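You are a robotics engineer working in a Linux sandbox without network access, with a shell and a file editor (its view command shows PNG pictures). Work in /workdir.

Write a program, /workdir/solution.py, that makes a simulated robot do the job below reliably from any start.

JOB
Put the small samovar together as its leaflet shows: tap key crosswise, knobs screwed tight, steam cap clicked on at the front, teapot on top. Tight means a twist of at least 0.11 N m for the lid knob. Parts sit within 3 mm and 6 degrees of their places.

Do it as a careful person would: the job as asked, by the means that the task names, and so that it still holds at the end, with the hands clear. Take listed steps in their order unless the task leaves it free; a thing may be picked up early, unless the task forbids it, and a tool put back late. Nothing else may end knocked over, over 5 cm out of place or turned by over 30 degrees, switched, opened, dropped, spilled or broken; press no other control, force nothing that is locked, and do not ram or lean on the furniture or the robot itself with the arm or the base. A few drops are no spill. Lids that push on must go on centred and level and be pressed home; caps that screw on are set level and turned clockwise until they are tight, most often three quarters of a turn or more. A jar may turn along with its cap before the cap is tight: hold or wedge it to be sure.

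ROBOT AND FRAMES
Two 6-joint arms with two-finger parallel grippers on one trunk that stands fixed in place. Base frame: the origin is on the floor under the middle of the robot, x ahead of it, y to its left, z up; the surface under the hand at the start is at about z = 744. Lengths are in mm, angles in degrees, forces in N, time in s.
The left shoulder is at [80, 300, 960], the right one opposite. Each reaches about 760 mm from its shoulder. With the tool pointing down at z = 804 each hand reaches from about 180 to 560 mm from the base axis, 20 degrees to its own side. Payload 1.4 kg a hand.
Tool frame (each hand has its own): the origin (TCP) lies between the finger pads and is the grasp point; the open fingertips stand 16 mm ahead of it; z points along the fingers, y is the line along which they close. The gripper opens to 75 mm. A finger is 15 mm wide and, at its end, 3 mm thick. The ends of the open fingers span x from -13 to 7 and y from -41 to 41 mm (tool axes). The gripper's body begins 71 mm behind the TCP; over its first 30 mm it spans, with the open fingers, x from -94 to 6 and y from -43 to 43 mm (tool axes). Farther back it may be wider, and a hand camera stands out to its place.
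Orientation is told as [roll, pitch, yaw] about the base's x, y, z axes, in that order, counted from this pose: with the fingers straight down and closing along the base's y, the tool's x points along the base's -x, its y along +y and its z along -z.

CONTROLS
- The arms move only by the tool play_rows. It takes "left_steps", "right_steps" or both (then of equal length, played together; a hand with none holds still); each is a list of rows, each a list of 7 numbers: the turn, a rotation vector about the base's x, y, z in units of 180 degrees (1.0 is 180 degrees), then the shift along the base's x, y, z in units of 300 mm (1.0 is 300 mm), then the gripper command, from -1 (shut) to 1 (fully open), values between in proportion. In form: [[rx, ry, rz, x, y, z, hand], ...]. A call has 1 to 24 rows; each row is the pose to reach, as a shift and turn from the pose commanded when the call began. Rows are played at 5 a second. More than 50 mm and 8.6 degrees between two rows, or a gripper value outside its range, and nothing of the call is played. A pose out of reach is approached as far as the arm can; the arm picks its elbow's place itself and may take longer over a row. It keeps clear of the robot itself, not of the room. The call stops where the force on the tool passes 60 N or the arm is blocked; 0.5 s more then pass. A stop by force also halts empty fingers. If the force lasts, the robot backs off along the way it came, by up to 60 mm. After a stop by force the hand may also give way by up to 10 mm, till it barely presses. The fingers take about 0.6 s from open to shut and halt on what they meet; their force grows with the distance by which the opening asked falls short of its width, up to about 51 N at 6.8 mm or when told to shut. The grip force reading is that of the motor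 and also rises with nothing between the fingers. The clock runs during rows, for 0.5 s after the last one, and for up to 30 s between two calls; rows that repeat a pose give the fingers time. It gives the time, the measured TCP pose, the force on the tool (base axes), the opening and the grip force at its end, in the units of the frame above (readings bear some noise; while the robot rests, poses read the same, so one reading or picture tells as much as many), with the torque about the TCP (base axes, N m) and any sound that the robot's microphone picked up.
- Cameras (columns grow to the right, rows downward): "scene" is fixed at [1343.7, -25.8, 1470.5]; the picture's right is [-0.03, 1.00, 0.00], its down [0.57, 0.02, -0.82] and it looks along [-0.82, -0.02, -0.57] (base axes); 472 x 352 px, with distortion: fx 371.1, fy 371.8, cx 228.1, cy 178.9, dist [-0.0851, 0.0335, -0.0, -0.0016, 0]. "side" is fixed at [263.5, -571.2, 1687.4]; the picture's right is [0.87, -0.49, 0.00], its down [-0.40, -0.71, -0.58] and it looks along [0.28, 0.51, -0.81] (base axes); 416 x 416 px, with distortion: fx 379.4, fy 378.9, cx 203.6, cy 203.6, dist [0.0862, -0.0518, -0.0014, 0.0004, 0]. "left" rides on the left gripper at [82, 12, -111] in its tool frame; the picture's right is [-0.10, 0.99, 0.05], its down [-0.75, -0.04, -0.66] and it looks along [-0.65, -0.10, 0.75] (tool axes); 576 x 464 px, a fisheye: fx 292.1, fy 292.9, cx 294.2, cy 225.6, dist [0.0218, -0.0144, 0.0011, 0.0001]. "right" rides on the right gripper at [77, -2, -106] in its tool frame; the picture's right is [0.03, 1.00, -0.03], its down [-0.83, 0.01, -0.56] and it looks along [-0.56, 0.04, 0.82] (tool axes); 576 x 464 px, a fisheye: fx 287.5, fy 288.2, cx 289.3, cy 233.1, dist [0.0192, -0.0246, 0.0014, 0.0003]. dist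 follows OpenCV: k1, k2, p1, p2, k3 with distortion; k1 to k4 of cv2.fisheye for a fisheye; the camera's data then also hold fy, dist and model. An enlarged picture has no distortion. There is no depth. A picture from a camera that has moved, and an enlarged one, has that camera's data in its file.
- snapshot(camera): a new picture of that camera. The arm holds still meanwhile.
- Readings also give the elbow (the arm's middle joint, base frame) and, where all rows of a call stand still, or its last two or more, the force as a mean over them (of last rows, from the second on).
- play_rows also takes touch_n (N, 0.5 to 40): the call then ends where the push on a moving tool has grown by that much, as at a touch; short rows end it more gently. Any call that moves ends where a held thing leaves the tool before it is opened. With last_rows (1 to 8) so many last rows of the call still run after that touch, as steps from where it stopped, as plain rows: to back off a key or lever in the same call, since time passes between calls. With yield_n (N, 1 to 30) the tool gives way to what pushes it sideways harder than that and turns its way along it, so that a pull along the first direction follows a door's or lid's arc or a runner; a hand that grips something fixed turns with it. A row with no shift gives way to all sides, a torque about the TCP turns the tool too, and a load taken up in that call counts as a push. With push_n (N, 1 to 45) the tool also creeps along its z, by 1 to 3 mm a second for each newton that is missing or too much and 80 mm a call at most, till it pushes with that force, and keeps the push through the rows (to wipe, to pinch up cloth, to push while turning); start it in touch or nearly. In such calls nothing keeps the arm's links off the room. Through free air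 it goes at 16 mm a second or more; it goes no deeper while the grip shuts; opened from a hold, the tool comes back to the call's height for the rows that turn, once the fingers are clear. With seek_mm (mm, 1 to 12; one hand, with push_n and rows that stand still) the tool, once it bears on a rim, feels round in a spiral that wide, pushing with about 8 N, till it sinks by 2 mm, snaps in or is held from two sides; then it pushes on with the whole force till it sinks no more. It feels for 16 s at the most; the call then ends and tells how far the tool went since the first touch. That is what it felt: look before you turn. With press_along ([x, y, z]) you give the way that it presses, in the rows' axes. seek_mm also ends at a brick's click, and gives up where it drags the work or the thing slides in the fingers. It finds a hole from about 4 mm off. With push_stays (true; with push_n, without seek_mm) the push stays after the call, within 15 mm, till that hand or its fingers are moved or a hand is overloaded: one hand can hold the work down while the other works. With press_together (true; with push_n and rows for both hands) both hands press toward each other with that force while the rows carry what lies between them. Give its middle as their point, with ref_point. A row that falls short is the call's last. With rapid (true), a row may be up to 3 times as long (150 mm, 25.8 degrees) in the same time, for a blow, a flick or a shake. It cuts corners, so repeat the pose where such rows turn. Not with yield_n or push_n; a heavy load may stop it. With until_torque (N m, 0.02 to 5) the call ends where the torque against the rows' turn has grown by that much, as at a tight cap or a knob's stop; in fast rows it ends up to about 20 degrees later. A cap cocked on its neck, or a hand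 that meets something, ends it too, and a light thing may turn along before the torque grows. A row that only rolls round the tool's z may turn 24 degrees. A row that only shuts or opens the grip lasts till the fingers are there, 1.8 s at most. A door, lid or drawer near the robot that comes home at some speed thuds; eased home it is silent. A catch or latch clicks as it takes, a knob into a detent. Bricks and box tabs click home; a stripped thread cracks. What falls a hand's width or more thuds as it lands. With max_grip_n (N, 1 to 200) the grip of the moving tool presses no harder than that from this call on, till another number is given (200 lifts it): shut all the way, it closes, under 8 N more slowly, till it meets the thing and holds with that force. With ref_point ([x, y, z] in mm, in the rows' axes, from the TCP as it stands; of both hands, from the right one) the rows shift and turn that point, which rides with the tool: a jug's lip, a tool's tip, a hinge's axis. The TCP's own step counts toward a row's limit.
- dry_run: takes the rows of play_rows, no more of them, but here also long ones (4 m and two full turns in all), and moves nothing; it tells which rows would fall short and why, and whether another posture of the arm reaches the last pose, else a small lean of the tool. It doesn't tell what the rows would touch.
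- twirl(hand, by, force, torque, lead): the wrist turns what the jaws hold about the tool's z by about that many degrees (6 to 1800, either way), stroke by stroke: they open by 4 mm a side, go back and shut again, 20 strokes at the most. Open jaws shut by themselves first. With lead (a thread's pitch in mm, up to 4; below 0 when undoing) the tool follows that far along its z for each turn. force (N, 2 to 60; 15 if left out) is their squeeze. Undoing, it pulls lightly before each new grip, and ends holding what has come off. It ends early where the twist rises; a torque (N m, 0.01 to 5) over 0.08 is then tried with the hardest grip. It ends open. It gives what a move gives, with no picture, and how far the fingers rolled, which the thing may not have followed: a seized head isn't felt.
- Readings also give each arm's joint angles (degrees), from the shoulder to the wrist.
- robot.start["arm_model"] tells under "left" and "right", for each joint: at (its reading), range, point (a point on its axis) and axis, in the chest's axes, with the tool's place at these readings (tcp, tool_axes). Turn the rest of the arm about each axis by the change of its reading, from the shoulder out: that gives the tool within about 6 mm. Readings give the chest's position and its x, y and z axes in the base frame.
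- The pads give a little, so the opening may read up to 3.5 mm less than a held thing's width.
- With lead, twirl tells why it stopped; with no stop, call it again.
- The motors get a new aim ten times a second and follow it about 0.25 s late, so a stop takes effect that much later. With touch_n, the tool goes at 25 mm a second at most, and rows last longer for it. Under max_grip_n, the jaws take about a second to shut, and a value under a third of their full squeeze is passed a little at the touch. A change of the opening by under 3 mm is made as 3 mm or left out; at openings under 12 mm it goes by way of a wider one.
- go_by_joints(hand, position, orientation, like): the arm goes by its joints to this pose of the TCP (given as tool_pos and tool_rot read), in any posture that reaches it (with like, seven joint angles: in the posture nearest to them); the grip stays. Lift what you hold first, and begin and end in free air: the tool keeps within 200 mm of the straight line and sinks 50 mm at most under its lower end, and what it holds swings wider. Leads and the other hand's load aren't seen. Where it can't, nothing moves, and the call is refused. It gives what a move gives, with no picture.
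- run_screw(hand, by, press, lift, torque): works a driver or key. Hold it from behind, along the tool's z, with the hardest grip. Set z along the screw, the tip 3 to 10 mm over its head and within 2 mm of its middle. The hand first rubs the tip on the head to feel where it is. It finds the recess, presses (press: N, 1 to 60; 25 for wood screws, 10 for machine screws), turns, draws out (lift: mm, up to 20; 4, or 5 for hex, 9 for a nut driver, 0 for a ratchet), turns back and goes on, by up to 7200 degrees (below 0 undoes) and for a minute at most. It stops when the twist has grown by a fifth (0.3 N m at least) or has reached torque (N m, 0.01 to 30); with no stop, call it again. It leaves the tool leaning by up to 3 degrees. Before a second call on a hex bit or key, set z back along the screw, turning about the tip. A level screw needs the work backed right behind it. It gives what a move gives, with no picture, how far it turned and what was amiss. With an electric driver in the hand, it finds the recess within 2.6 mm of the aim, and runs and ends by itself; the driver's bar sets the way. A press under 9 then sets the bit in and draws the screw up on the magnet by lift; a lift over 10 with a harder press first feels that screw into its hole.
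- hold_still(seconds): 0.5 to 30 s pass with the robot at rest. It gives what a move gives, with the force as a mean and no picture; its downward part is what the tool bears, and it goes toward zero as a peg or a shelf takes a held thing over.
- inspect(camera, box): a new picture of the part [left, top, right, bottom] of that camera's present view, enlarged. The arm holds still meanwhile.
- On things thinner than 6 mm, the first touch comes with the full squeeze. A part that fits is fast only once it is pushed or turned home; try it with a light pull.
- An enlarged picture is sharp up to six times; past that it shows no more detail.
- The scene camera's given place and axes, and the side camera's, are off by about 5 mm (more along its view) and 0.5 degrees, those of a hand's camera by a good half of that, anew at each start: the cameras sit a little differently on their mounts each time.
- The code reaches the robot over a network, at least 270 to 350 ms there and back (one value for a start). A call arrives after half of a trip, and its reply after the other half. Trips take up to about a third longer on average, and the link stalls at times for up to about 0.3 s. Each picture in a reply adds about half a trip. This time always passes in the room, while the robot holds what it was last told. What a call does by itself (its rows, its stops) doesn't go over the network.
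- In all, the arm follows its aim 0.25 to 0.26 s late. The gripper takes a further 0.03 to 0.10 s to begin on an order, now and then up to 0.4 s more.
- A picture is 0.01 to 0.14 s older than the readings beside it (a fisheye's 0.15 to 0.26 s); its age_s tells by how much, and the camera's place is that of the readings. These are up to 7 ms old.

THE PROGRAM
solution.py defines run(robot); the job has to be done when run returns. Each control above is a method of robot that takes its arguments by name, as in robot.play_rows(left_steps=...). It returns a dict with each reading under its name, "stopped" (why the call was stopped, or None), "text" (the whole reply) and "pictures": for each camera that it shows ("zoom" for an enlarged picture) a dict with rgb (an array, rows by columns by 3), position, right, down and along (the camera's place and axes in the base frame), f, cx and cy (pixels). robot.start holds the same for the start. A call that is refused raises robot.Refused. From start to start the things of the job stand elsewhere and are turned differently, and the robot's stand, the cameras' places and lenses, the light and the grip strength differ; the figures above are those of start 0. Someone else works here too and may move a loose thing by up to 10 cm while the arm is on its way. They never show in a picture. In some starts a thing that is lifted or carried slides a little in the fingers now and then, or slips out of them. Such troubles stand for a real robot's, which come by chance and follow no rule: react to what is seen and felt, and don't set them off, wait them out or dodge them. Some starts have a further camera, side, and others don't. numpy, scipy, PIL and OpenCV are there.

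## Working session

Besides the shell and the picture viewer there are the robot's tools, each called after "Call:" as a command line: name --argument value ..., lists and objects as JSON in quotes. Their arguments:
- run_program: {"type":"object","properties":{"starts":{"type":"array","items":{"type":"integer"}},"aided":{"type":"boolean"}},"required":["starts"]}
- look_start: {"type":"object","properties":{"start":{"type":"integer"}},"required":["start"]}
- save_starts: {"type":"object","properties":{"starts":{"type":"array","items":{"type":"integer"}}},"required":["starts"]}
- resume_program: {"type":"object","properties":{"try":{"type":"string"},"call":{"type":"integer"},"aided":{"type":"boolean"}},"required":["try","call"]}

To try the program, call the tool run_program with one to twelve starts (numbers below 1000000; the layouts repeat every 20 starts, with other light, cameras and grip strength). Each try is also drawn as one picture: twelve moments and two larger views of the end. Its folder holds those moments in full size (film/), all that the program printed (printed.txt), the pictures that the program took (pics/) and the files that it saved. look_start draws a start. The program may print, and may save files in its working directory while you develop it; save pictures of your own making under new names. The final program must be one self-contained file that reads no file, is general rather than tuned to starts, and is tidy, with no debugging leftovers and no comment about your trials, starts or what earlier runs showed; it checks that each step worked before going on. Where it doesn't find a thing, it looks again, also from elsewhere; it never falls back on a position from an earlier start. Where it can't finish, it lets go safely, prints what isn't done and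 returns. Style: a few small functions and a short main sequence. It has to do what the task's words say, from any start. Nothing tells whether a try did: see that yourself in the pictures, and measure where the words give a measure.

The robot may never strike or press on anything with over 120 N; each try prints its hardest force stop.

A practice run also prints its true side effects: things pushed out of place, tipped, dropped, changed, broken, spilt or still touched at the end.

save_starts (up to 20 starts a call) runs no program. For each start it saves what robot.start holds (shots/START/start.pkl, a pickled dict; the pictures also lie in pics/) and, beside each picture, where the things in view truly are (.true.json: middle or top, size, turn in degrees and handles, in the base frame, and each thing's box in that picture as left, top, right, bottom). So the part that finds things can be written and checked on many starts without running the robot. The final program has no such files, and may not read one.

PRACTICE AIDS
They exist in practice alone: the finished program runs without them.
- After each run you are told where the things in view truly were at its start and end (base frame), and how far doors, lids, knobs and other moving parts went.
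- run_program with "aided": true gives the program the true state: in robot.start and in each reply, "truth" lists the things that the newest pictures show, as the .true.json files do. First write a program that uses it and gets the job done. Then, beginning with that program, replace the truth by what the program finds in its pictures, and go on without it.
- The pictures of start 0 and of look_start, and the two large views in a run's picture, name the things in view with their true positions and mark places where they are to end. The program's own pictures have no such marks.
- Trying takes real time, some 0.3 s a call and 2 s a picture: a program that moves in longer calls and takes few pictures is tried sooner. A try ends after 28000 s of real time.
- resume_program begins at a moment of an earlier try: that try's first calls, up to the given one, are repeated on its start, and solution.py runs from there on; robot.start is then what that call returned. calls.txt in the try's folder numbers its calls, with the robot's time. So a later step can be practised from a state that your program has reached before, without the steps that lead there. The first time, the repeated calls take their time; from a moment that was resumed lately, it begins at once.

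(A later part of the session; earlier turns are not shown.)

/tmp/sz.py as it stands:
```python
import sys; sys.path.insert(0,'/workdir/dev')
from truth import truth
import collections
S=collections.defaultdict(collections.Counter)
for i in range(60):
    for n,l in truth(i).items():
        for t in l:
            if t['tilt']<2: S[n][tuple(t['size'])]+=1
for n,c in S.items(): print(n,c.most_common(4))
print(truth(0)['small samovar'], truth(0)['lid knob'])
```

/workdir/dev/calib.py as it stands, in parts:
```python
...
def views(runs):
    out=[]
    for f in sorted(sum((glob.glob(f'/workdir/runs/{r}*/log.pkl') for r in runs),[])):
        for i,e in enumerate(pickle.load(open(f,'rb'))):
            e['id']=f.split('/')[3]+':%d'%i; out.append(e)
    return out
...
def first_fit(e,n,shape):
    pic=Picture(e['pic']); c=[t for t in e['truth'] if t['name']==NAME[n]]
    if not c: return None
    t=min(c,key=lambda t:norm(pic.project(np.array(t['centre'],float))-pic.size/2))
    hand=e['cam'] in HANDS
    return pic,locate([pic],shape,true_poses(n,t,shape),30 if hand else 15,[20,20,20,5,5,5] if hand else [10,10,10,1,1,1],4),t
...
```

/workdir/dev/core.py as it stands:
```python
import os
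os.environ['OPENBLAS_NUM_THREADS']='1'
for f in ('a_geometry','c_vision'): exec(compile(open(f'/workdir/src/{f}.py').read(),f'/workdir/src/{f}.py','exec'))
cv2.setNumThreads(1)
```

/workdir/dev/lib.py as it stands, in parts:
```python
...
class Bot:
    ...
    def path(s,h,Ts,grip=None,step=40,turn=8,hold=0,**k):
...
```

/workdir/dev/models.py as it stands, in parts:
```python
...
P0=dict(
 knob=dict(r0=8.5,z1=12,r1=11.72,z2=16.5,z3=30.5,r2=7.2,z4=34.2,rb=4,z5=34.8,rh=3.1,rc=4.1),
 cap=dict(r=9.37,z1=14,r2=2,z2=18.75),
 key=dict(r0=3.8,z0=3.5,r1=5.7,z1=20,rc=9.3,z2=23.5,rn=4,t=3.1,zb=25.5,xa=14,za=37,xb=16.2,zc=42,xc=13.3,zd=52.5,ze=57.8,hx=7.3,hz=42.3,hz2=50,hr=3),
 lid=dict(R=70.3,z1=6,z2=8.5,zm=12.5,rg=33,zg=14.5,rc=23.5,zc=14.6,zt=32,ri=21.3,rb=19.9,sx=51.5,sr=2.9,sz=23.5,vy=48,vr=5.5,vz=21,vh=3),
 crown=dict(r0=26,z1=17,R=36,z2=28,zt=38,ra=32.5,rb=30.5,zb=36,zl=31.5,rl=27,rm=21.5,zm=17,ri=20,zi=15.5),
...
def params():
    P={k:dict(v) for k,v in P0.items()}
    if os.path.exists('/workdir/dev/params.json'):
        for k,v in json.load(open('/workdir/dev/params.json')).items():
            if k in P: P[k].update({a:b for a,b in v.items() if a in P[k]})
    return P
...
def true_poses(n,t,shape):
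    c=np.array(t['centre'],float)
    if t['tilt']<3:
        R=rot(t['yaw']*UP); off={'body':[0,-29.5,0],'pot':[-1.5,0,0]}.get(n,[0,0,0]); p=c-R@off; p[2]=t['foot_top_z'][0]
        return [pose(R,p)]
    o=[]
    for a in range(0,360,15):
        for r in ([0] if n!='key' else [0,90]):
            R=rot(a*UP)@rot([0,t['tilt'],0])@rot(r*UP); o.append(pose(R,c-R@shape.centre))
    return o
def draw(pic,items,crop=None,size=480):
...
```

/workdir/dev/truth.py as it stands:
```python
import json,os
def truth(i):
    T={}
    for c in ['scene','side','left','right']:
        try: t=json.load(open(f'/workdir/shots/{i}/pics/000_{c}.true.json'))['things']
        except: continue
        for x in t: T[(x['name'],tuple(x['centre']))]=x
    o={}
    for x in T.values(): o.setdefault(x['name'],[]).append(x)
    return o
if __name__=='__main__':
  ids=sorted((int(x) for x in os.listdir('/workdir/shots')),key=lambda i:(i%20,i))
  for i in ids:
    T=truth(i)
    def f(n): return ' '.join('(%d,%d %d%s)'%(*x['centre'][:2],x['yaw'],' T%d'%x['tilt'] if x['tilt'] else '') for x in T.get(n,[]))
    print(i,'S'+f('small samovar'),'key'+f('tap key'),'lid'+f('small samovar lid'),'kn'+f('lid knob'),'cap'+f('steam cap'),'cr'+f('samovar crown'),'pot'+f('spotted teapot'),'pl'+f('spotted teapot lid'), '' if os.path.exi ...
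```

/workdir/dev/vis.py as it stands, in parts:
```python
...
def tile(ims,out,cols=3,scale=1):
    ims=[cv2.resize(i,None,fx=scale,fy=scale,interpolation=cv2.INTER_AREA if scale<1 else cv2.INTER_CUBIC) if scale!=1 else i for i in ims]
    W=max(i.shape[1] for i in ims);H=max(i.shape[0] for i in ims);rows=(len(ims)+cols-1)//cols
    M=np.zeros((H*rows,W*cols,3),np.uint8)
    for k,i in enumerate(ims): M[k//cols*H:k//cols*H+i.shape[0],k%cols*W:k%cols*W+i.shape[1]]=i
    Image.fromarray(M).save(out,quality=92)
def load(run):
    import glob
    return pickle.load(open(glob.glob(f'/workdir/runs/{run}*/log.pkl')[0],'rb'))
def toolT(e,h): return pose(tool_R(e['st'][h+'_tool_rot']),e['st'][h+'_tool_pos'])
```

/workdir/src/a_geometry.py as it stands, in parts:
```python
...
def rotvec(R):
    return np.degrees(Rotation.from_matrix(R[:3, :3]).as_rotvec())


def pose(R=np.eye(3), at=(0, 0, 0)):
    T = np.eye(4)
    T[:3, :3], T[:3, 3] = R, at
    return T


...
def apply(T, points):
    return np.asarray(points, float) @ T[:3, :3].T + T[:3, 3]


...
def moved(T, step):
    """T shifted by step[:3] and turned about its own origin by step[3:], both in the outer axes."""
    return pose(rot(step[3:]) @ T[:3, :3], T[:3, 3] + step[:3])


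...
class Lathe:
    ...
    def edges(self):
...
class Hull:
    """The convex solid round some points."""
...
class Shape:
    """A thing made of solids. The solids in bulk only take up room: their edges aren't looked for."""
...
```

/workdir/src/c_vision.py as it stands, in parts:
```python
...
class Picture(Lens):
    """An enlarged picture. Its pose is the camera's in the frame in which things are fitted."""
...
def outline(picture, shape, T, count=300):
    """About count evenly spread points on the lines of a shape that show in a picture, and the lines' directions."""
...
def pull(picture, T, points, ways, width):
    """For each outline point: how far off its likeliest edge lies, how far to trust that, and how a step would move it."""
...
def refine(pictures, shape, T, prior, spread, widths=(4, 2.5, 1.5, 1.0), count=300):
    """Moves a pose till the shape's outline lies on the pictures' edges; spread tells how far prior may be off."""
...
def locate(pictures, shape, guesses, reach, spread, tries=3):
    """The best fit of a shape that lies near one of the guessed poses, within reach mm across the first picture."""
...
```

View /tmp/o.jpg

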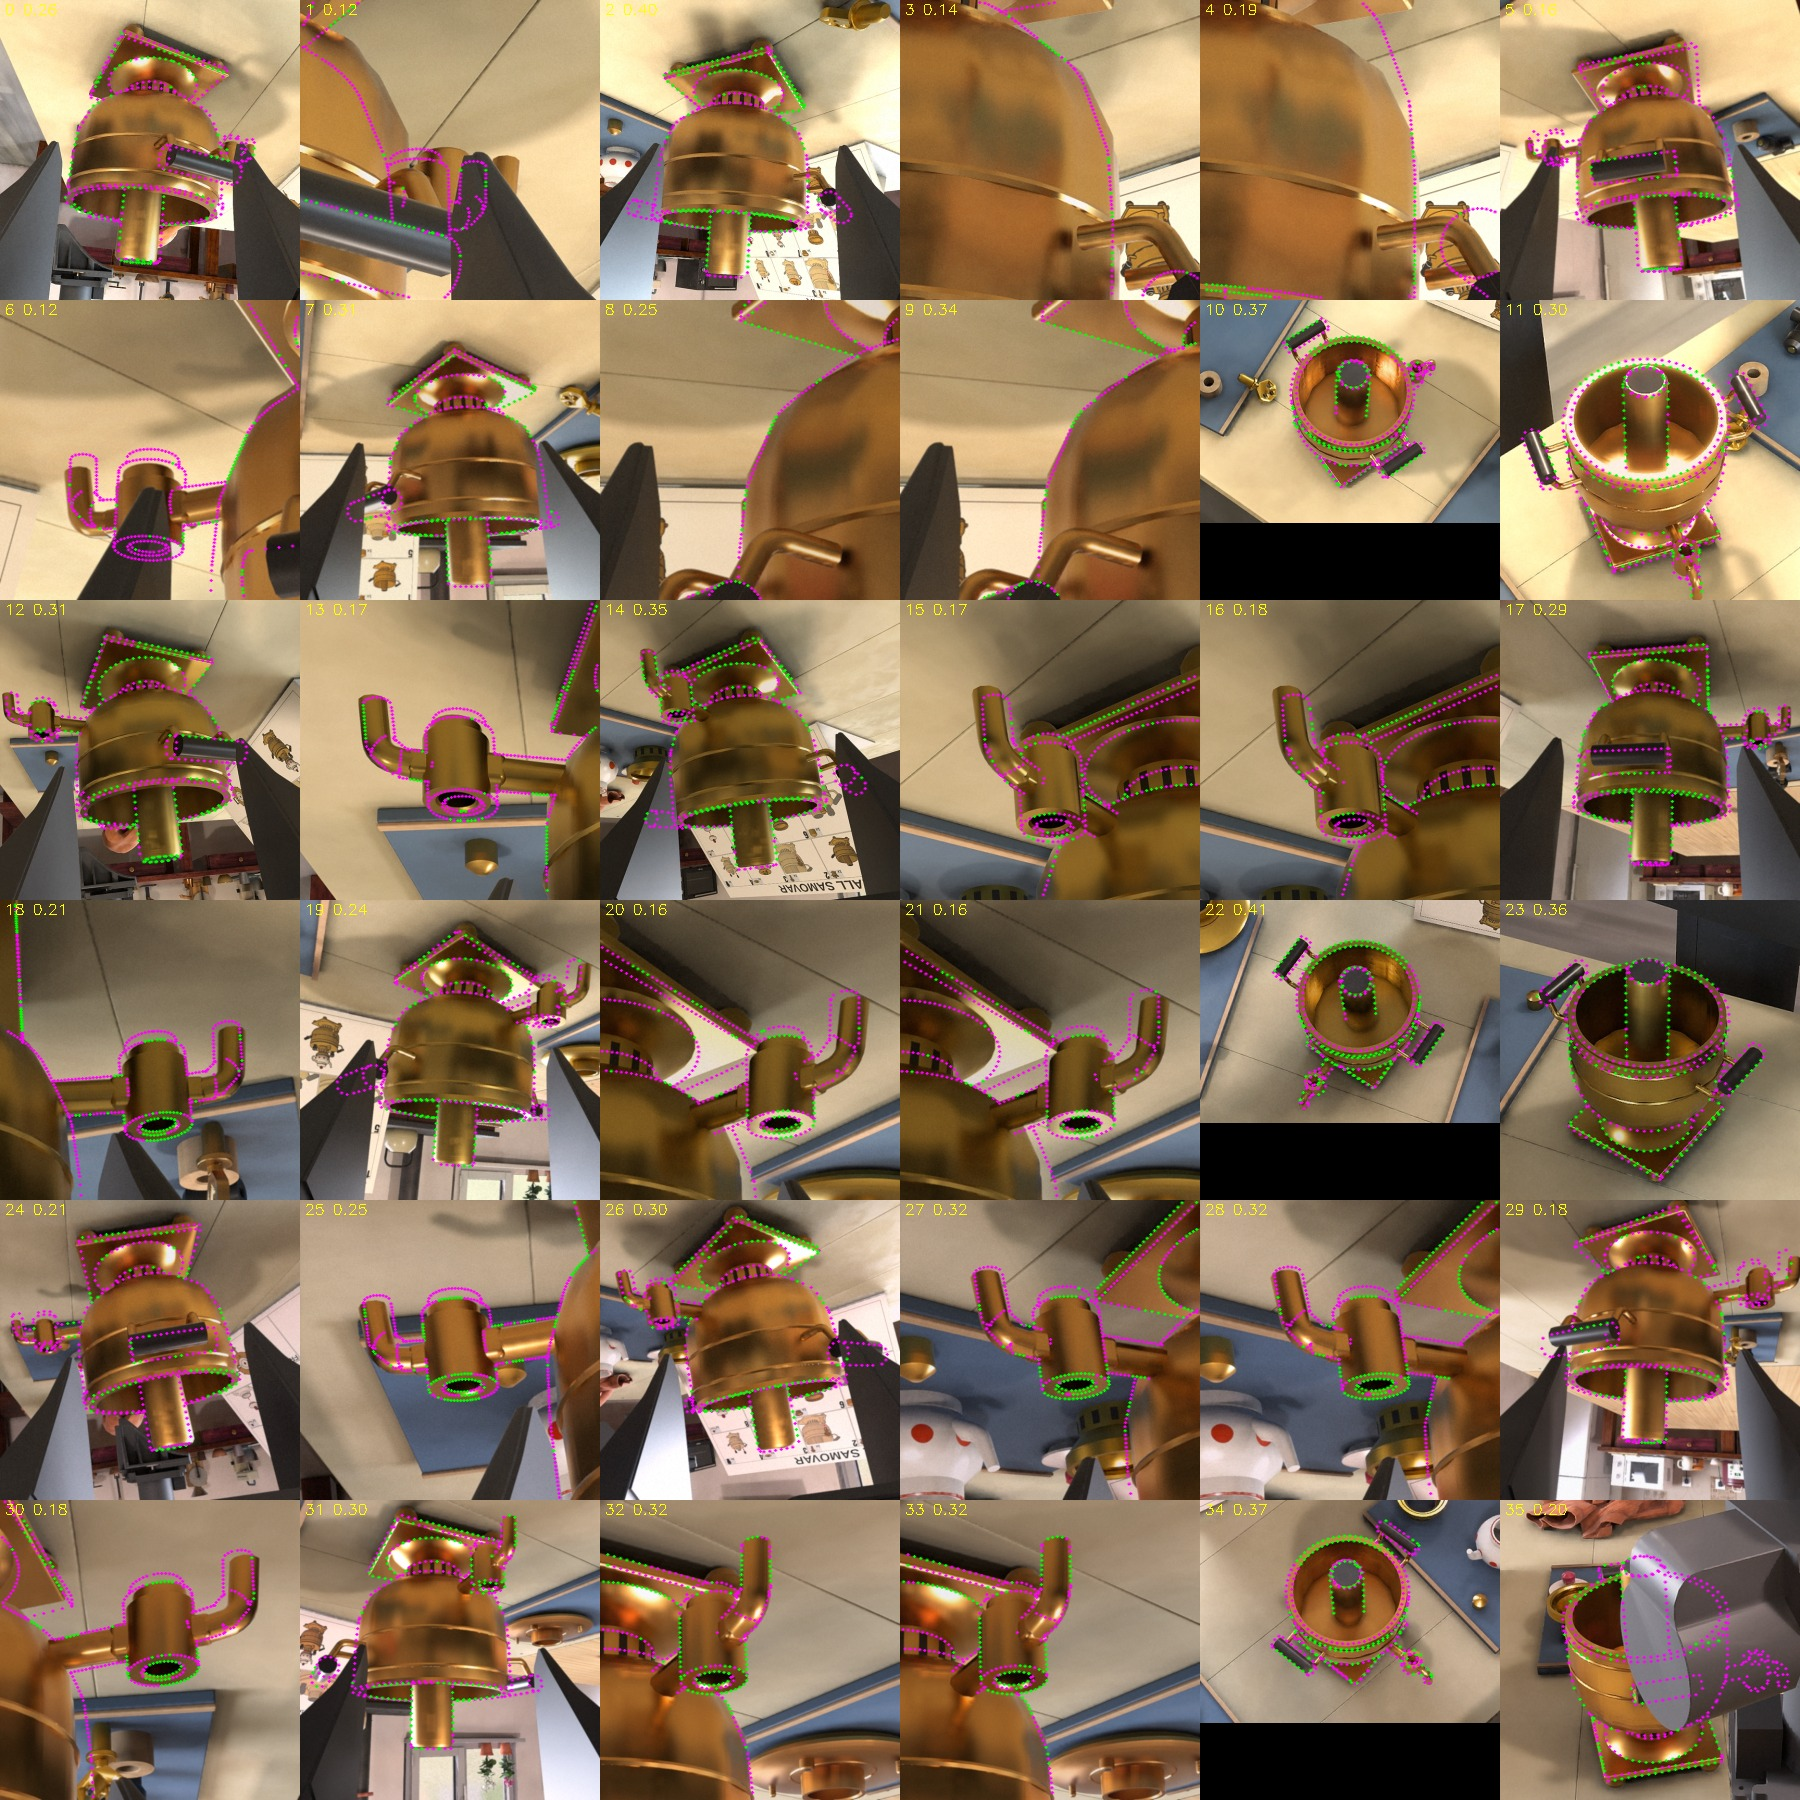

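```bash
cd /workdir; sed -i "s/t\['tilt'\]<2/t.get('tilt',0)<2/" /tmp/sz.py; python /tmp/sz.py; sed -i "s/if t\['tilt'\]<3/if t.get('tilt',0)<3/" dev/models.py
cat > /tmp/g.py <<'E'
import sys; sys.path.insert(0,'/workdir/dev')
from calib import *
V=views(['006'])
for e in V: print(e['id'],e['name'],e['cam'],e['pic']['rgb'].shape,e['st']['left_opening'],e['st']['right_opening'])
tile([cv2.resize(e['pic']['rgb'],(400,400*e['pic']['rgb'].shape[0]//e['pic']['rgb'].shape[1])) for e in V][:20],'/tmp/o.jpg',5)
E
python /tmp/g.py
```

```text
006_start0:0  right (464, 576, 3) 75.0 75.0
006_start0:1 g0 right (576, 576, 3) 75.0 75.0
006_start0:2 g1 scene (351, 472, 3) 75.0 75.0
006_start0:3 g2 right (576, 576, 3) 0.0 75.0
006_start0:4  left (464, 576, 3) 0.0 75.0
006_start0:5 g3 right (576, 576, 3) 22.1 75.0
006_start0:6 g4 scene (351, 472, 3) 22.1 75.0
006_start0:7 g5 right (576, 576, 3) 22.1 75.0
006_start0:8  left (464, 576, 3) 22.1 75.0
006_start0:9 g6 right (576, 576, 3) 75.0 75.0
006_start0:10 g7 scene (351, 472, 3) 75.0 75.0
006_start0:11 g8 side (416, 416, 3) 75.0 75.0Traceback (most recent call last):
  File "/tmp/sz.py", line 8, in <module>
    if t.get('tilt',0)<2: S[n][tuple(t['size'])]+=1
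                                     ~^^^^^^^^
KeyError: 'size'
```

View /tmp/o.jpg

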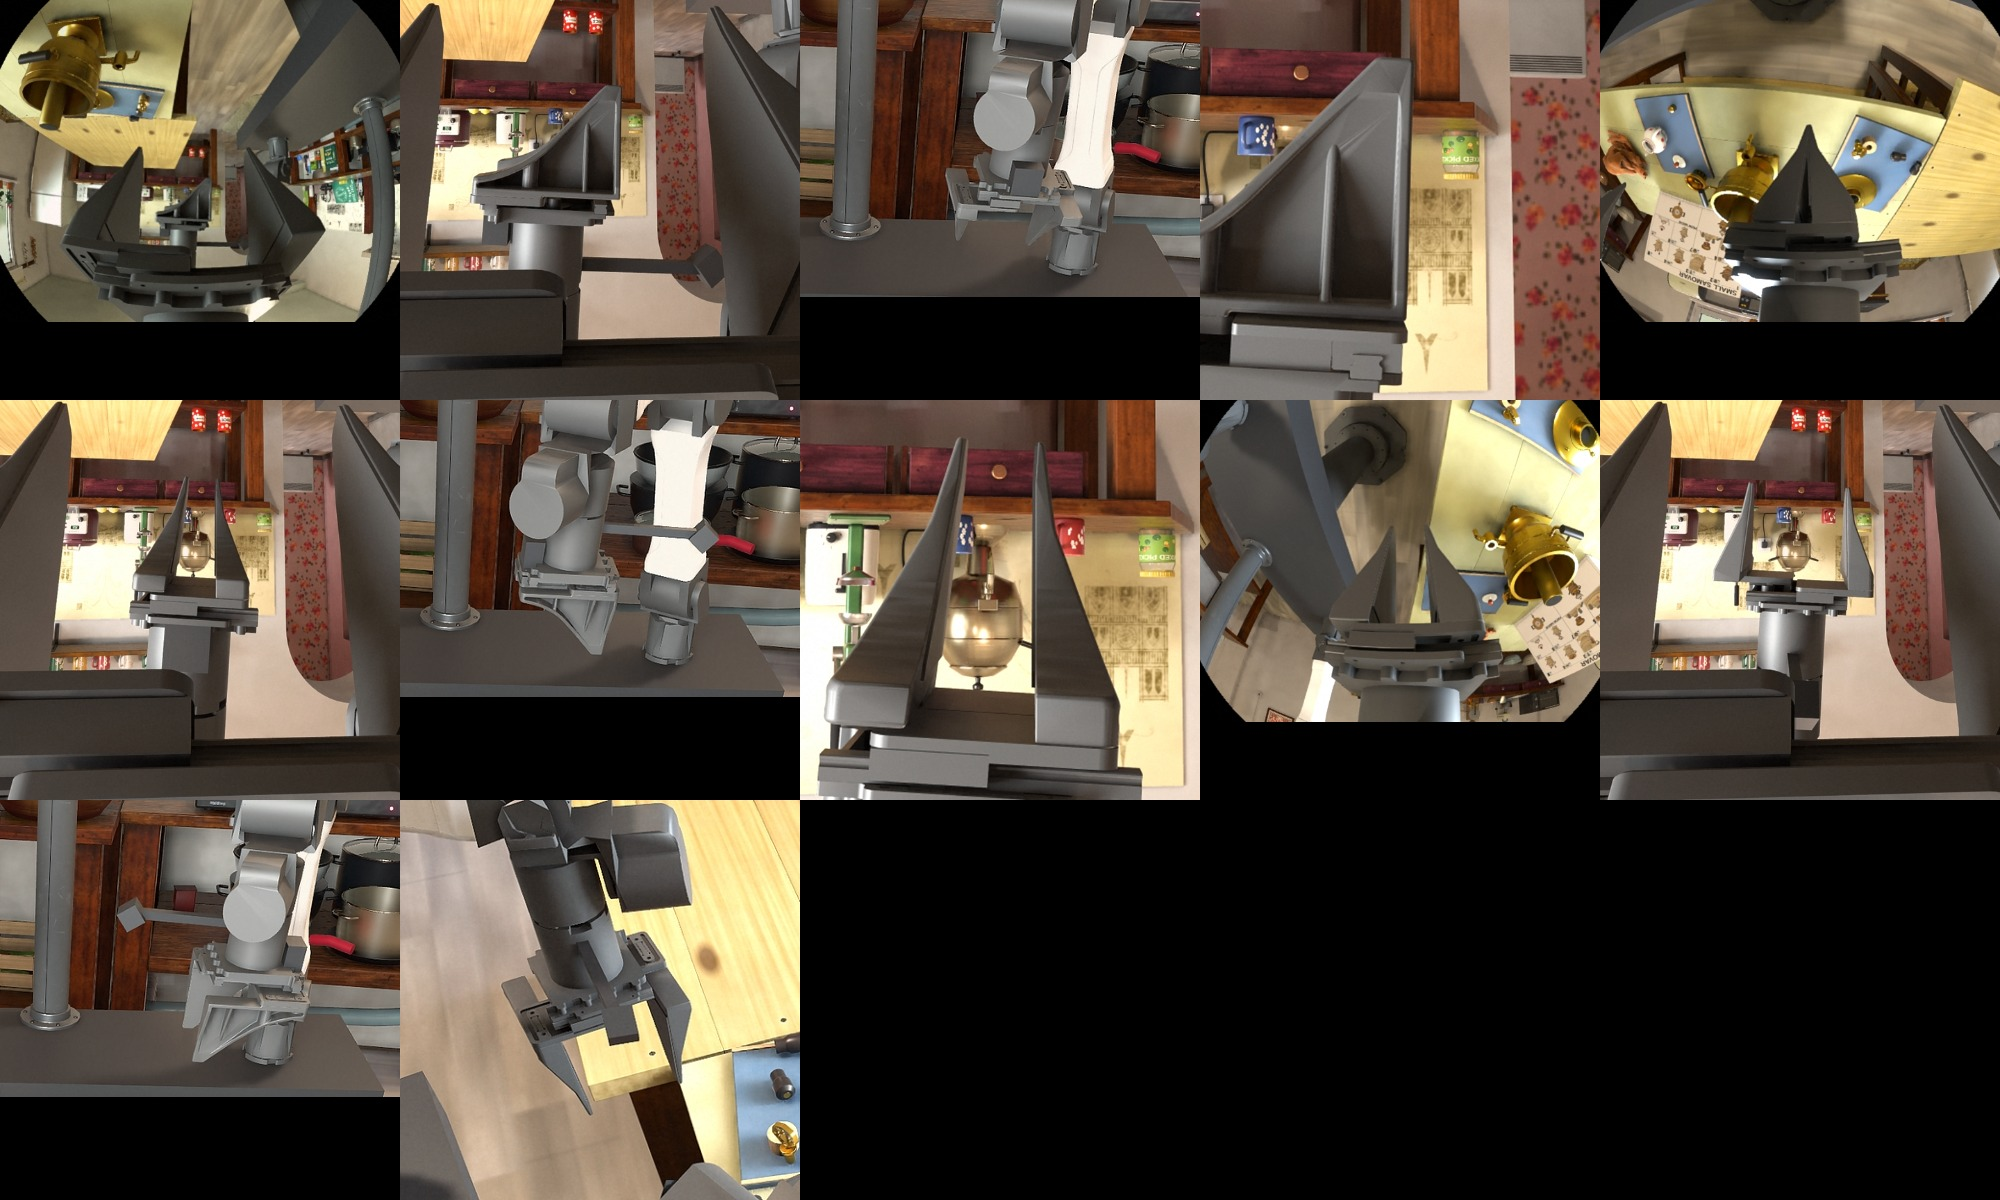

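```bash
cd /workdir; sed -i "s/if t.get('tilt',0)<2: /if t.get('tilt',0)<2 and 'size' in t: /" /tmp/sz.py; python /tmp/sz.py | cut -c1-250
cat >> dev/models.py <<'E'
P0['fingers']=dict(za=16,xa=4.5,ba=-4,ta=2.5, zb=-3,xb=6,bb=-23,tb=6.5, xc=6.5,bc=-50,tc=13, xd=6.5,bd=-78,td=19, xe=6.5,be=-95,te=21.5,i0=0,i1=0)
def fingers(p,opening=75):
    L=[(p.za,p.xa,p.ba,p.ta,p.i0),(p.zb,p.xb,p.bb,p.tb,p.i1),(-28,p.xc,p.bc,p.tc,p.i1),(-46,p.xd,p.bd,p.td,p.i1),(-54,p.xe,p.be,p.te,p.i1)]
    S=[]
    for s in(-1,1):
        for a,b in zip(L,L[1:]):
            S.append(Hull([(x,s*(opening/2+y),z) for z,x0,x1,t,i in(a,b) for x in(x0,x1) for y in(i,t)]))
    sh=Shape(*S); e=sh.edges
    keep=(abs(e[:,2]-e[:,5])>1)|(e[:,2]>p.za-.1)
    keep&=np.einsum('ij,ij->i',e[:,6:9],e[:,9:12])<.95
    sh.edges=e[keep]
    return sh
def build(n,p,*a): return globals()[n](NS(**p),*a)
E
cat > dev/bundle.py <<'E'
import sys; sys.path.insert(0,'/workdir/dev')
from calib import *
from scipy.spatial import cKDTree
class Item:
    def __init__(s,pics,n,T,prior,spread,args=(),w=1.,id=''): s.pics,s.n,s.T,s.prior,s.spread,s.args,s.w,s.id=pics,n,T,prior,np.array(spread,float),args,w,id; s.match=0
def edge_of(shape,P,W):
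    e=shape.edges; a=e[:,:3]; d=e[:,3:6]-a; L=norm(d,axis=1)+1e-9; u=d/L[:,None]
    t=(P@u.T-(a*u).sum(1))
    d2=(P*P).sum(1)[:,None]-2*P@a.T+(a*a).sum(1)-t*t+np.maximum(0,np.maximum(-t,t-L))**2+(1-W@u.T)
    k=d2.argmin(1); return k,t[np.arange(len(k)),k]/L[k]
def dedges(s0,s1,eps):
    a,b=s0.edges[:,:6],s1.edges[:,:6]
    if a.shape==b.shape and abs(a-b).max()<6*eps: return (b-a)/eps
    b=np.vstack([b,b[:,[3,4,5,0,1,2]]]); d,k=cKDTree(b).query(a); return (b[k]-a)/eps*(d<10*eps)[:,None]
def bundle(items,n,p,free,widths,sig=1.5,p0=None,count=400,minmatch=0.,scale=None):
    p=dict(p); p0=dict(p0 or p); free=[k for k in free]; eps=.02
    for width in widths:
        cache={}
        def shp(args):
            if args not in cache:
                s0=build(n,p,*args); cache[args]=s0,np.stack([dedges(s0,build(n,{**p,k:p[k]+eps},*args),eps) for k in free],-1)
            return cache[args]
        H=np.eye(len(free))/sig**2; g=np.array([p0[k]-p[k] for k in free])/sig**2; back=[]
        for it in items:
            s,D=shp(it.args); f=refine(it.pics,s,it.T,it.prior,it.spread,(width,),count); it.T=f.pose; it.match=f.match
            if f.match<=minmatch: continue
            rows=[]
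            for pic in it.pics:
                P,W=outline(pic,s,it.T,count)
                if len(P)<6: continue
                off,tr,J=pull(pic,it.T,P,W,width); k,t=edge_of(s,P,W)
                dP=D[k,:3]*(1-t)[:,None,None]+D[k,3:]*t[:,None,None]
                rows.append((off,tr,J,np.einsum('ni,nik->nk',J[:,:3]@it.T[:3,:3],dP)))
            off,tr,J,K=map(np.concatenate,zip(*rows)); w=tr/(2.5*width)**2*it.w
            S=np.diag(1/it.spread**2); A=(J.T*w)@J+S; B=(J.T*w)@K; a=(J.T*w)@off+S@gap(it.T,it.prior)
            AB=np.linalg.solve(A,np.c_[B,a]); H+=(K.T*w)@K-B.T@AB[:,:-1]; g+=(K.T*w)@off-B.T@AB[:,-1]; back.append((it,AB))
        d=np.linalg.solve(H,g)
        for k,x in zip(free,d): p[k]+=x
        for it,AB in back: it.T=moved(it.T,AB[:,-1]-AB[:,:-1]@d)
    sd=np.sqrt(np.diag(np.linalg.inv(H)))
    print(n,'match %.3f'%np.mean([it.match for it in items]),len(back),'/',len(items),' '.join('%s=%.2f%s'%(k,p[k],'(%.1f)'%s if s>.15 else '') for k,s in zip(free,sd)))
    return p
def store(n,p):
    f='/workdir/dev/params.json'; d=json.load(open(f)) if os.path.exists(f) else {}
    d[n]={k:round(float(v),3) for k,v in p.items()}; json.dump(d,open(f,'w'))
def show(items,p,size=400,cols=4,out='/tmp/o.jpg',crop=None):
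    ims=[]
    for k,it in enumerate(items):
        im=draw(it.pics[0],[(build(it.n,p,*it.args),it.T)],size=size); cv2.putText(im,f'{it.id} {it.match:.2f}',(4,14),0,.45,(255,255,0),1); ims.append(im if crop is None else im[crop])
    tile(ims,out,cols)
def readT(st,h): return pose(Rotation.from_euler('xyz',st[h+'_tool_rot'],degrees=True).as_matrix()@np.diag([-1.,1,-1]),st[h+'_tool_pos'])
E
cat > /tmp/g.py <<'E'
import sys; sys.path.insert(0,'/workdir/dev')
from bundle import *
P=params(); p=P['fingers']; items=[]; s=build('fingers',p)
for i in range(0,60,2):
    st=pickle.load(open(f'/workdir/shots/{i}/start.pkl','rb'))
    for h in HANDS:
        pic=Picture(st['pictures'][h]); T=readT(st,h); sp=[3,3,3,.3,.3,.3]
        f=refine([pic],s,T,T,sp,(6,4,3,2)); items.append(Item([pic],'fingers',f.pose,T,sp,(75,),id=f'{i}{h[0]}'))
V=views(['006'])
for k in (1,3,5,7,9):
    e=V[k]; pic=Picture(e['pic']); T=readT(e['st'],'left'); sp=[20,20,20,4,4,4]; o=e['st']['left_opening']
    f=locate([pic],build('fingers',p,o),[T],30,sp); items.append(Item([pic],'fingers',f.pose,T,sp,(o,),id=f'x{k}'))
p=bundle(items,'fingers',p,[k for k in p if k not in('i0','i1','za')],[3,3,2,2,2,1.5,1.5,1,1,1,.7,.7])
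store('fingers',p)
G=np.array([np.r_[apply(inv(it.prior),it.T[:3,3]),rotvec(it.prior[:3,:3].T@it.T[:3,:3])] for it in items[:-5]]); print(G.mean(0).round(2),G.std(0).round(2))
show(items[:2]+items[-4:],p,640,3)
E
python /tmp/g.py
```

```text
small samovar [((211.0, 205.0, 199.0), 60)]
tap key [((32.0, 19.0, 58.0), 57)]
small samovar lid [((141.0, 141.0, 32.0), 60)]
samovar crown [((72.0, 72.0, 38.0), 60)]
spotted teapot [((125.0, 78.0, 60.0), 60)]
spotted teapot lid [((47.0, 47.0, 30.0), 60)]
steam cap [((19.0, 19.0, 19.0), 60)]
teapot board [((210.0, 270.0, 12.0), 60)]
samovar lid board [((210.0, 270.0, 30.0), 56)]
lid knob [((23.0, 23.0, 35.0), 69)]
samovar leaflet [((420.0, 193.0, 265.0), 22)]
[{'name': 'small samovar', 'centre': [527.0, -11.0, 843.0], 'size': [211.0, 205.0, 199.0], 'yaw': -101.0, 'tilt': 0, 'foot_top_z': [744.0, 943.0], 'box': [416, 218, 576, 441]}] [{'name': 'lid knob', 'centre': [537.0, 381.0, 764.0], 'size': [23.0, 23.
fingers match 0.497 65 / 65 xa=4.97(0.3) ba=-7.11(0.3) ta=2.75 zb=-9.66(0.4) xb=6.25(0.3) bb=-26.32(0.4) tb=6.01 xc=8.32(0.3) bc=-37.22(0.3) tc=10.84 xd=9.91(0.3) bd=-77.15(0.8) td=16.71 xe=10.71(0.3) be=-94.86(1.0) te=18.93
[ 1.18  1.17 -1.17  0.07 -0.02  0.02] [2.16 1.79 2.53 0.31 0.12 0.11]
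```

View /tmp/o.jpg

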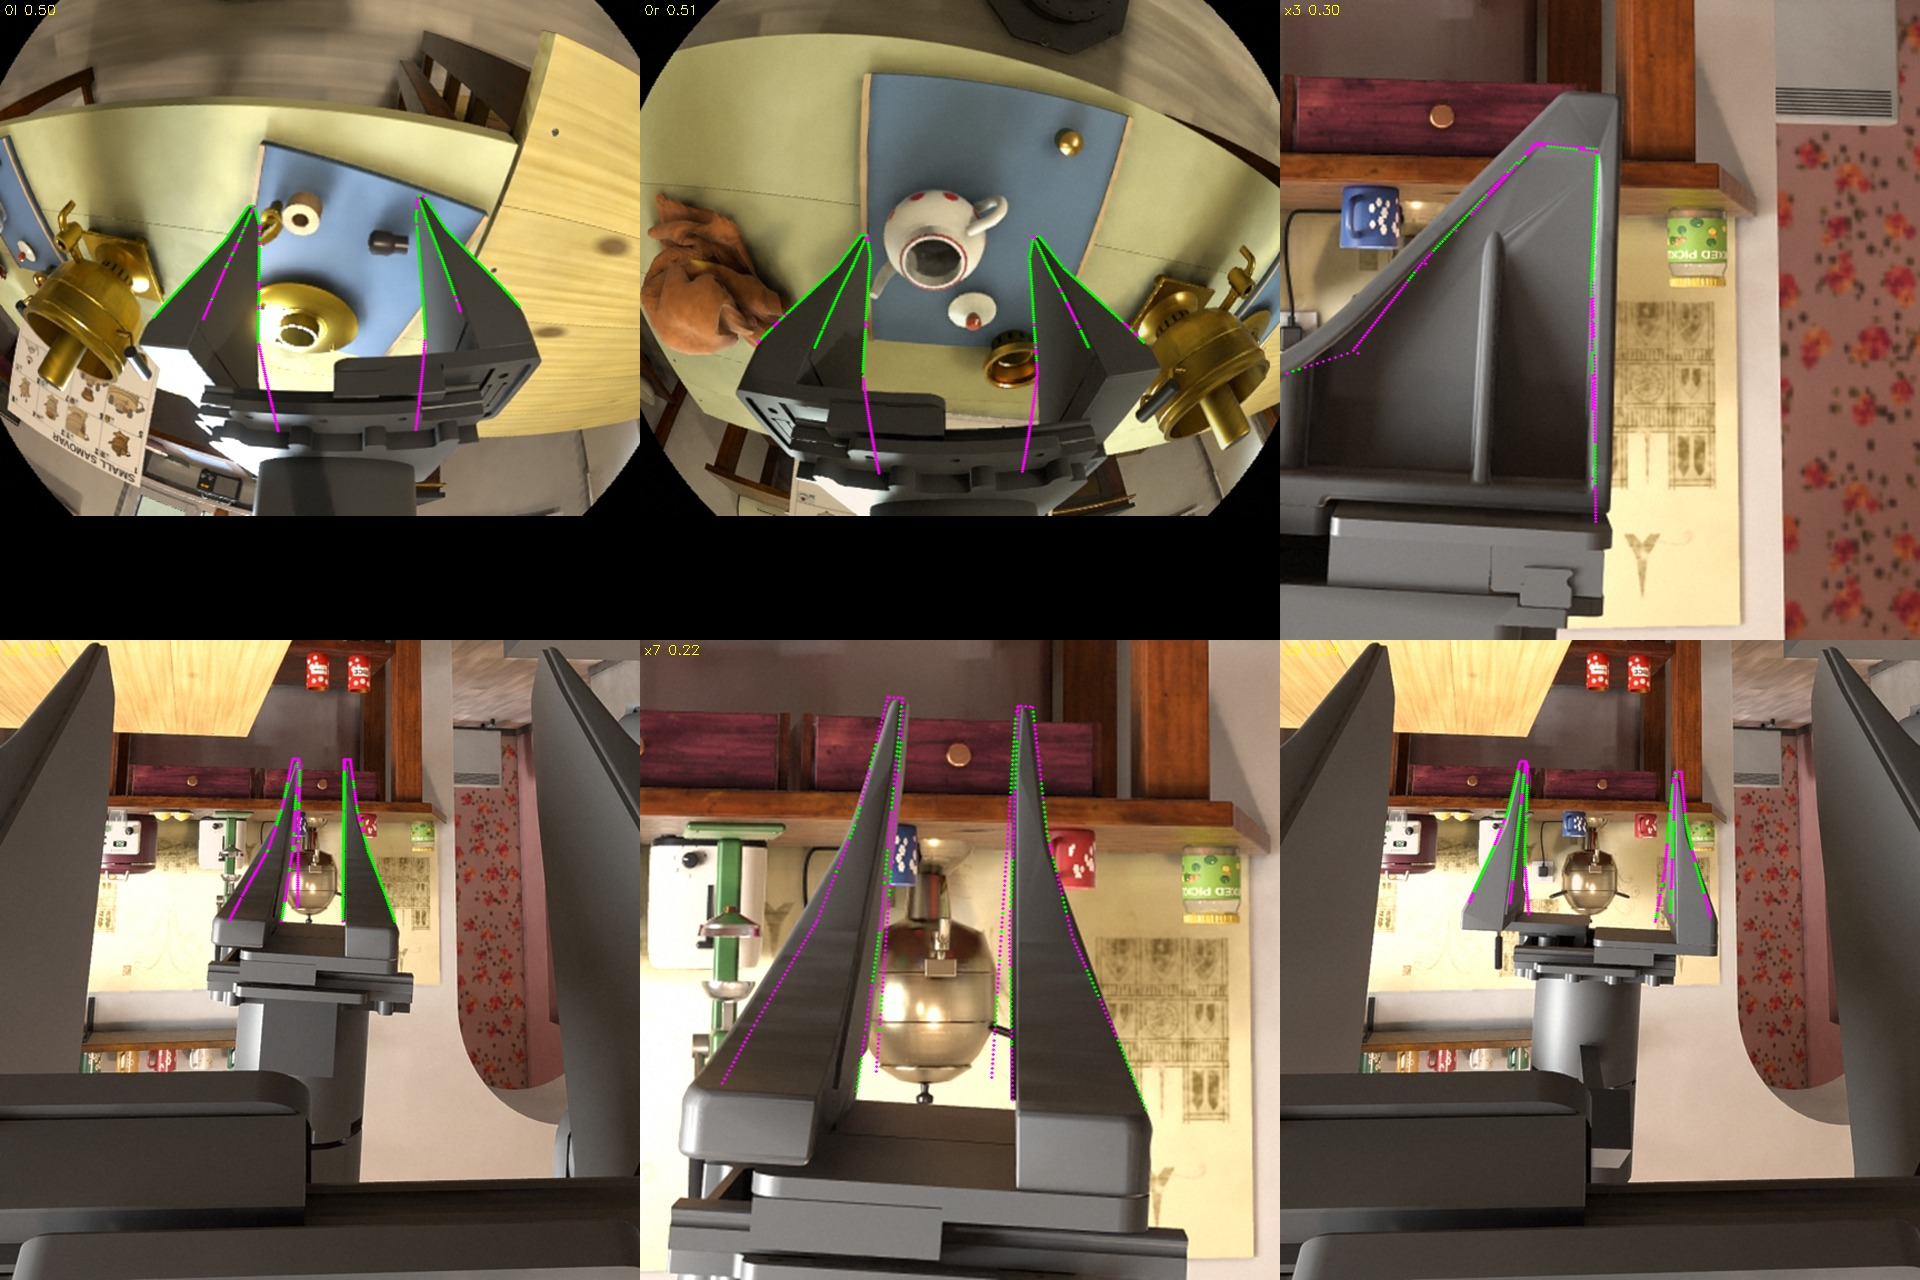

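```bash
cd /workdir; python - <<'E'
import re
s=open('dev/models.py').read()
s=s[:s.index("P0['fingers']")]+'''P0['fingers']=dict(za=15.5,xa=4.5,ba=-5,ta=2.5, zb=-9,xb=6,bb=-29,tb=6,ib=1, xc=7,bc=-49,tc=12,ic=4, xd=7.5,td=20.5)
def fingers(p,opening=75):
    L=[(p.za,p.xa,p.ba,p.ta,0),(p.zb,p.xb,p.bb,p.tb,p.ib),(-28,p.xc,p.bc,p.tc,p.ic),(-52,p.xd,-88,p.td,8)]
    S=[]
    for s in(-1,1):
        for a,b in zip(L,L[1:]):
            S.append(Hull([(x,s*(opening/2+y),z) for z,x0,x1,t,i in(a,b) for x,y in((x0,0),(x0,t),(x1,t),(x1,i))]))
    sh=Shape(*S,bulk=[box((-94,7),(-opening/2-21,opening/2+21),(-66,-53))]); e=sh.edges
    keep=(abs(e[:,2]-e[:,5])>1)|(e[:,2]>p.za-.1)
    keep&=np.einsum('ij,ij->i',e[:,6:9],e[:,9:12])<.95
    sh.edges=e[keep]
    return sh
def build(n,p,*a): return globals()[n](NS(**p),*a)
def blockers(e):
    if e['cam'] not in HANDS: return []
    h=e['cam']; T=pose(Rotation.from_euler('xyz',e['st'][h+'_tool_rot'],degrees=True).as_matrix()@np.diag([-1.,1,-1]),e['st'][h+'_tool_pos'])
    return [(build('fingers',params()['fingers'],e['st'][h+'_opening']),T)]
'''
open('dev/models.py','w').write(s)
E
rm dev/params.json
sed -i "s/not in('i0','i1','za')/not in('za',)/; s/range(0,60,2)/range(0,60)/; s/show(items\[:2\]+items\[-4:\],p,640,3)/show(items[:1]+items[-4:-3]+items[-2:-1],p,520,3); print(G[0:120:2].mean(0).round(2),G[1:120:2].mean(0).round(2))/" /tmp/g.py; python /tmp/g.py
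sed -i "s/pic=Picture(e\['pic'\]); c=/pic=Picture(e['pic']); pic.blockers=blockers(e); c=/" dev/calib.py
python dev/calib.py body 007 "[13,18,25,32,12,19]" 600 3; cp /tmp/o.jpg /tmp/o2.jpg;  python /tmp/g.py >/dev/null
```

```text
fingers match 0.624 125 / 125 xa=5.64(0.3) ba=-6.15(0.3) ta=2.83 zb=-12.56(0.3) xb=7.38(0.3) bb=-28.50(0.4) tb=6.39 ib=0.31 xc=9.07(0.2) bc=-43.93(0.4) tc=10.82 ic=1.99 xd=11.22(0.3) td=18.46
[ 0.46  1.05 -0.35  0.06 -0.01  0.  ] [2.36 1.85 2.68 0.33 0.11 0.1 ]
[ 0.68  1.5  -0.83  0.32  0.    0.03] [ 0.23  0.61  0.13 -0.21 -0.01 -0.02]
36
```

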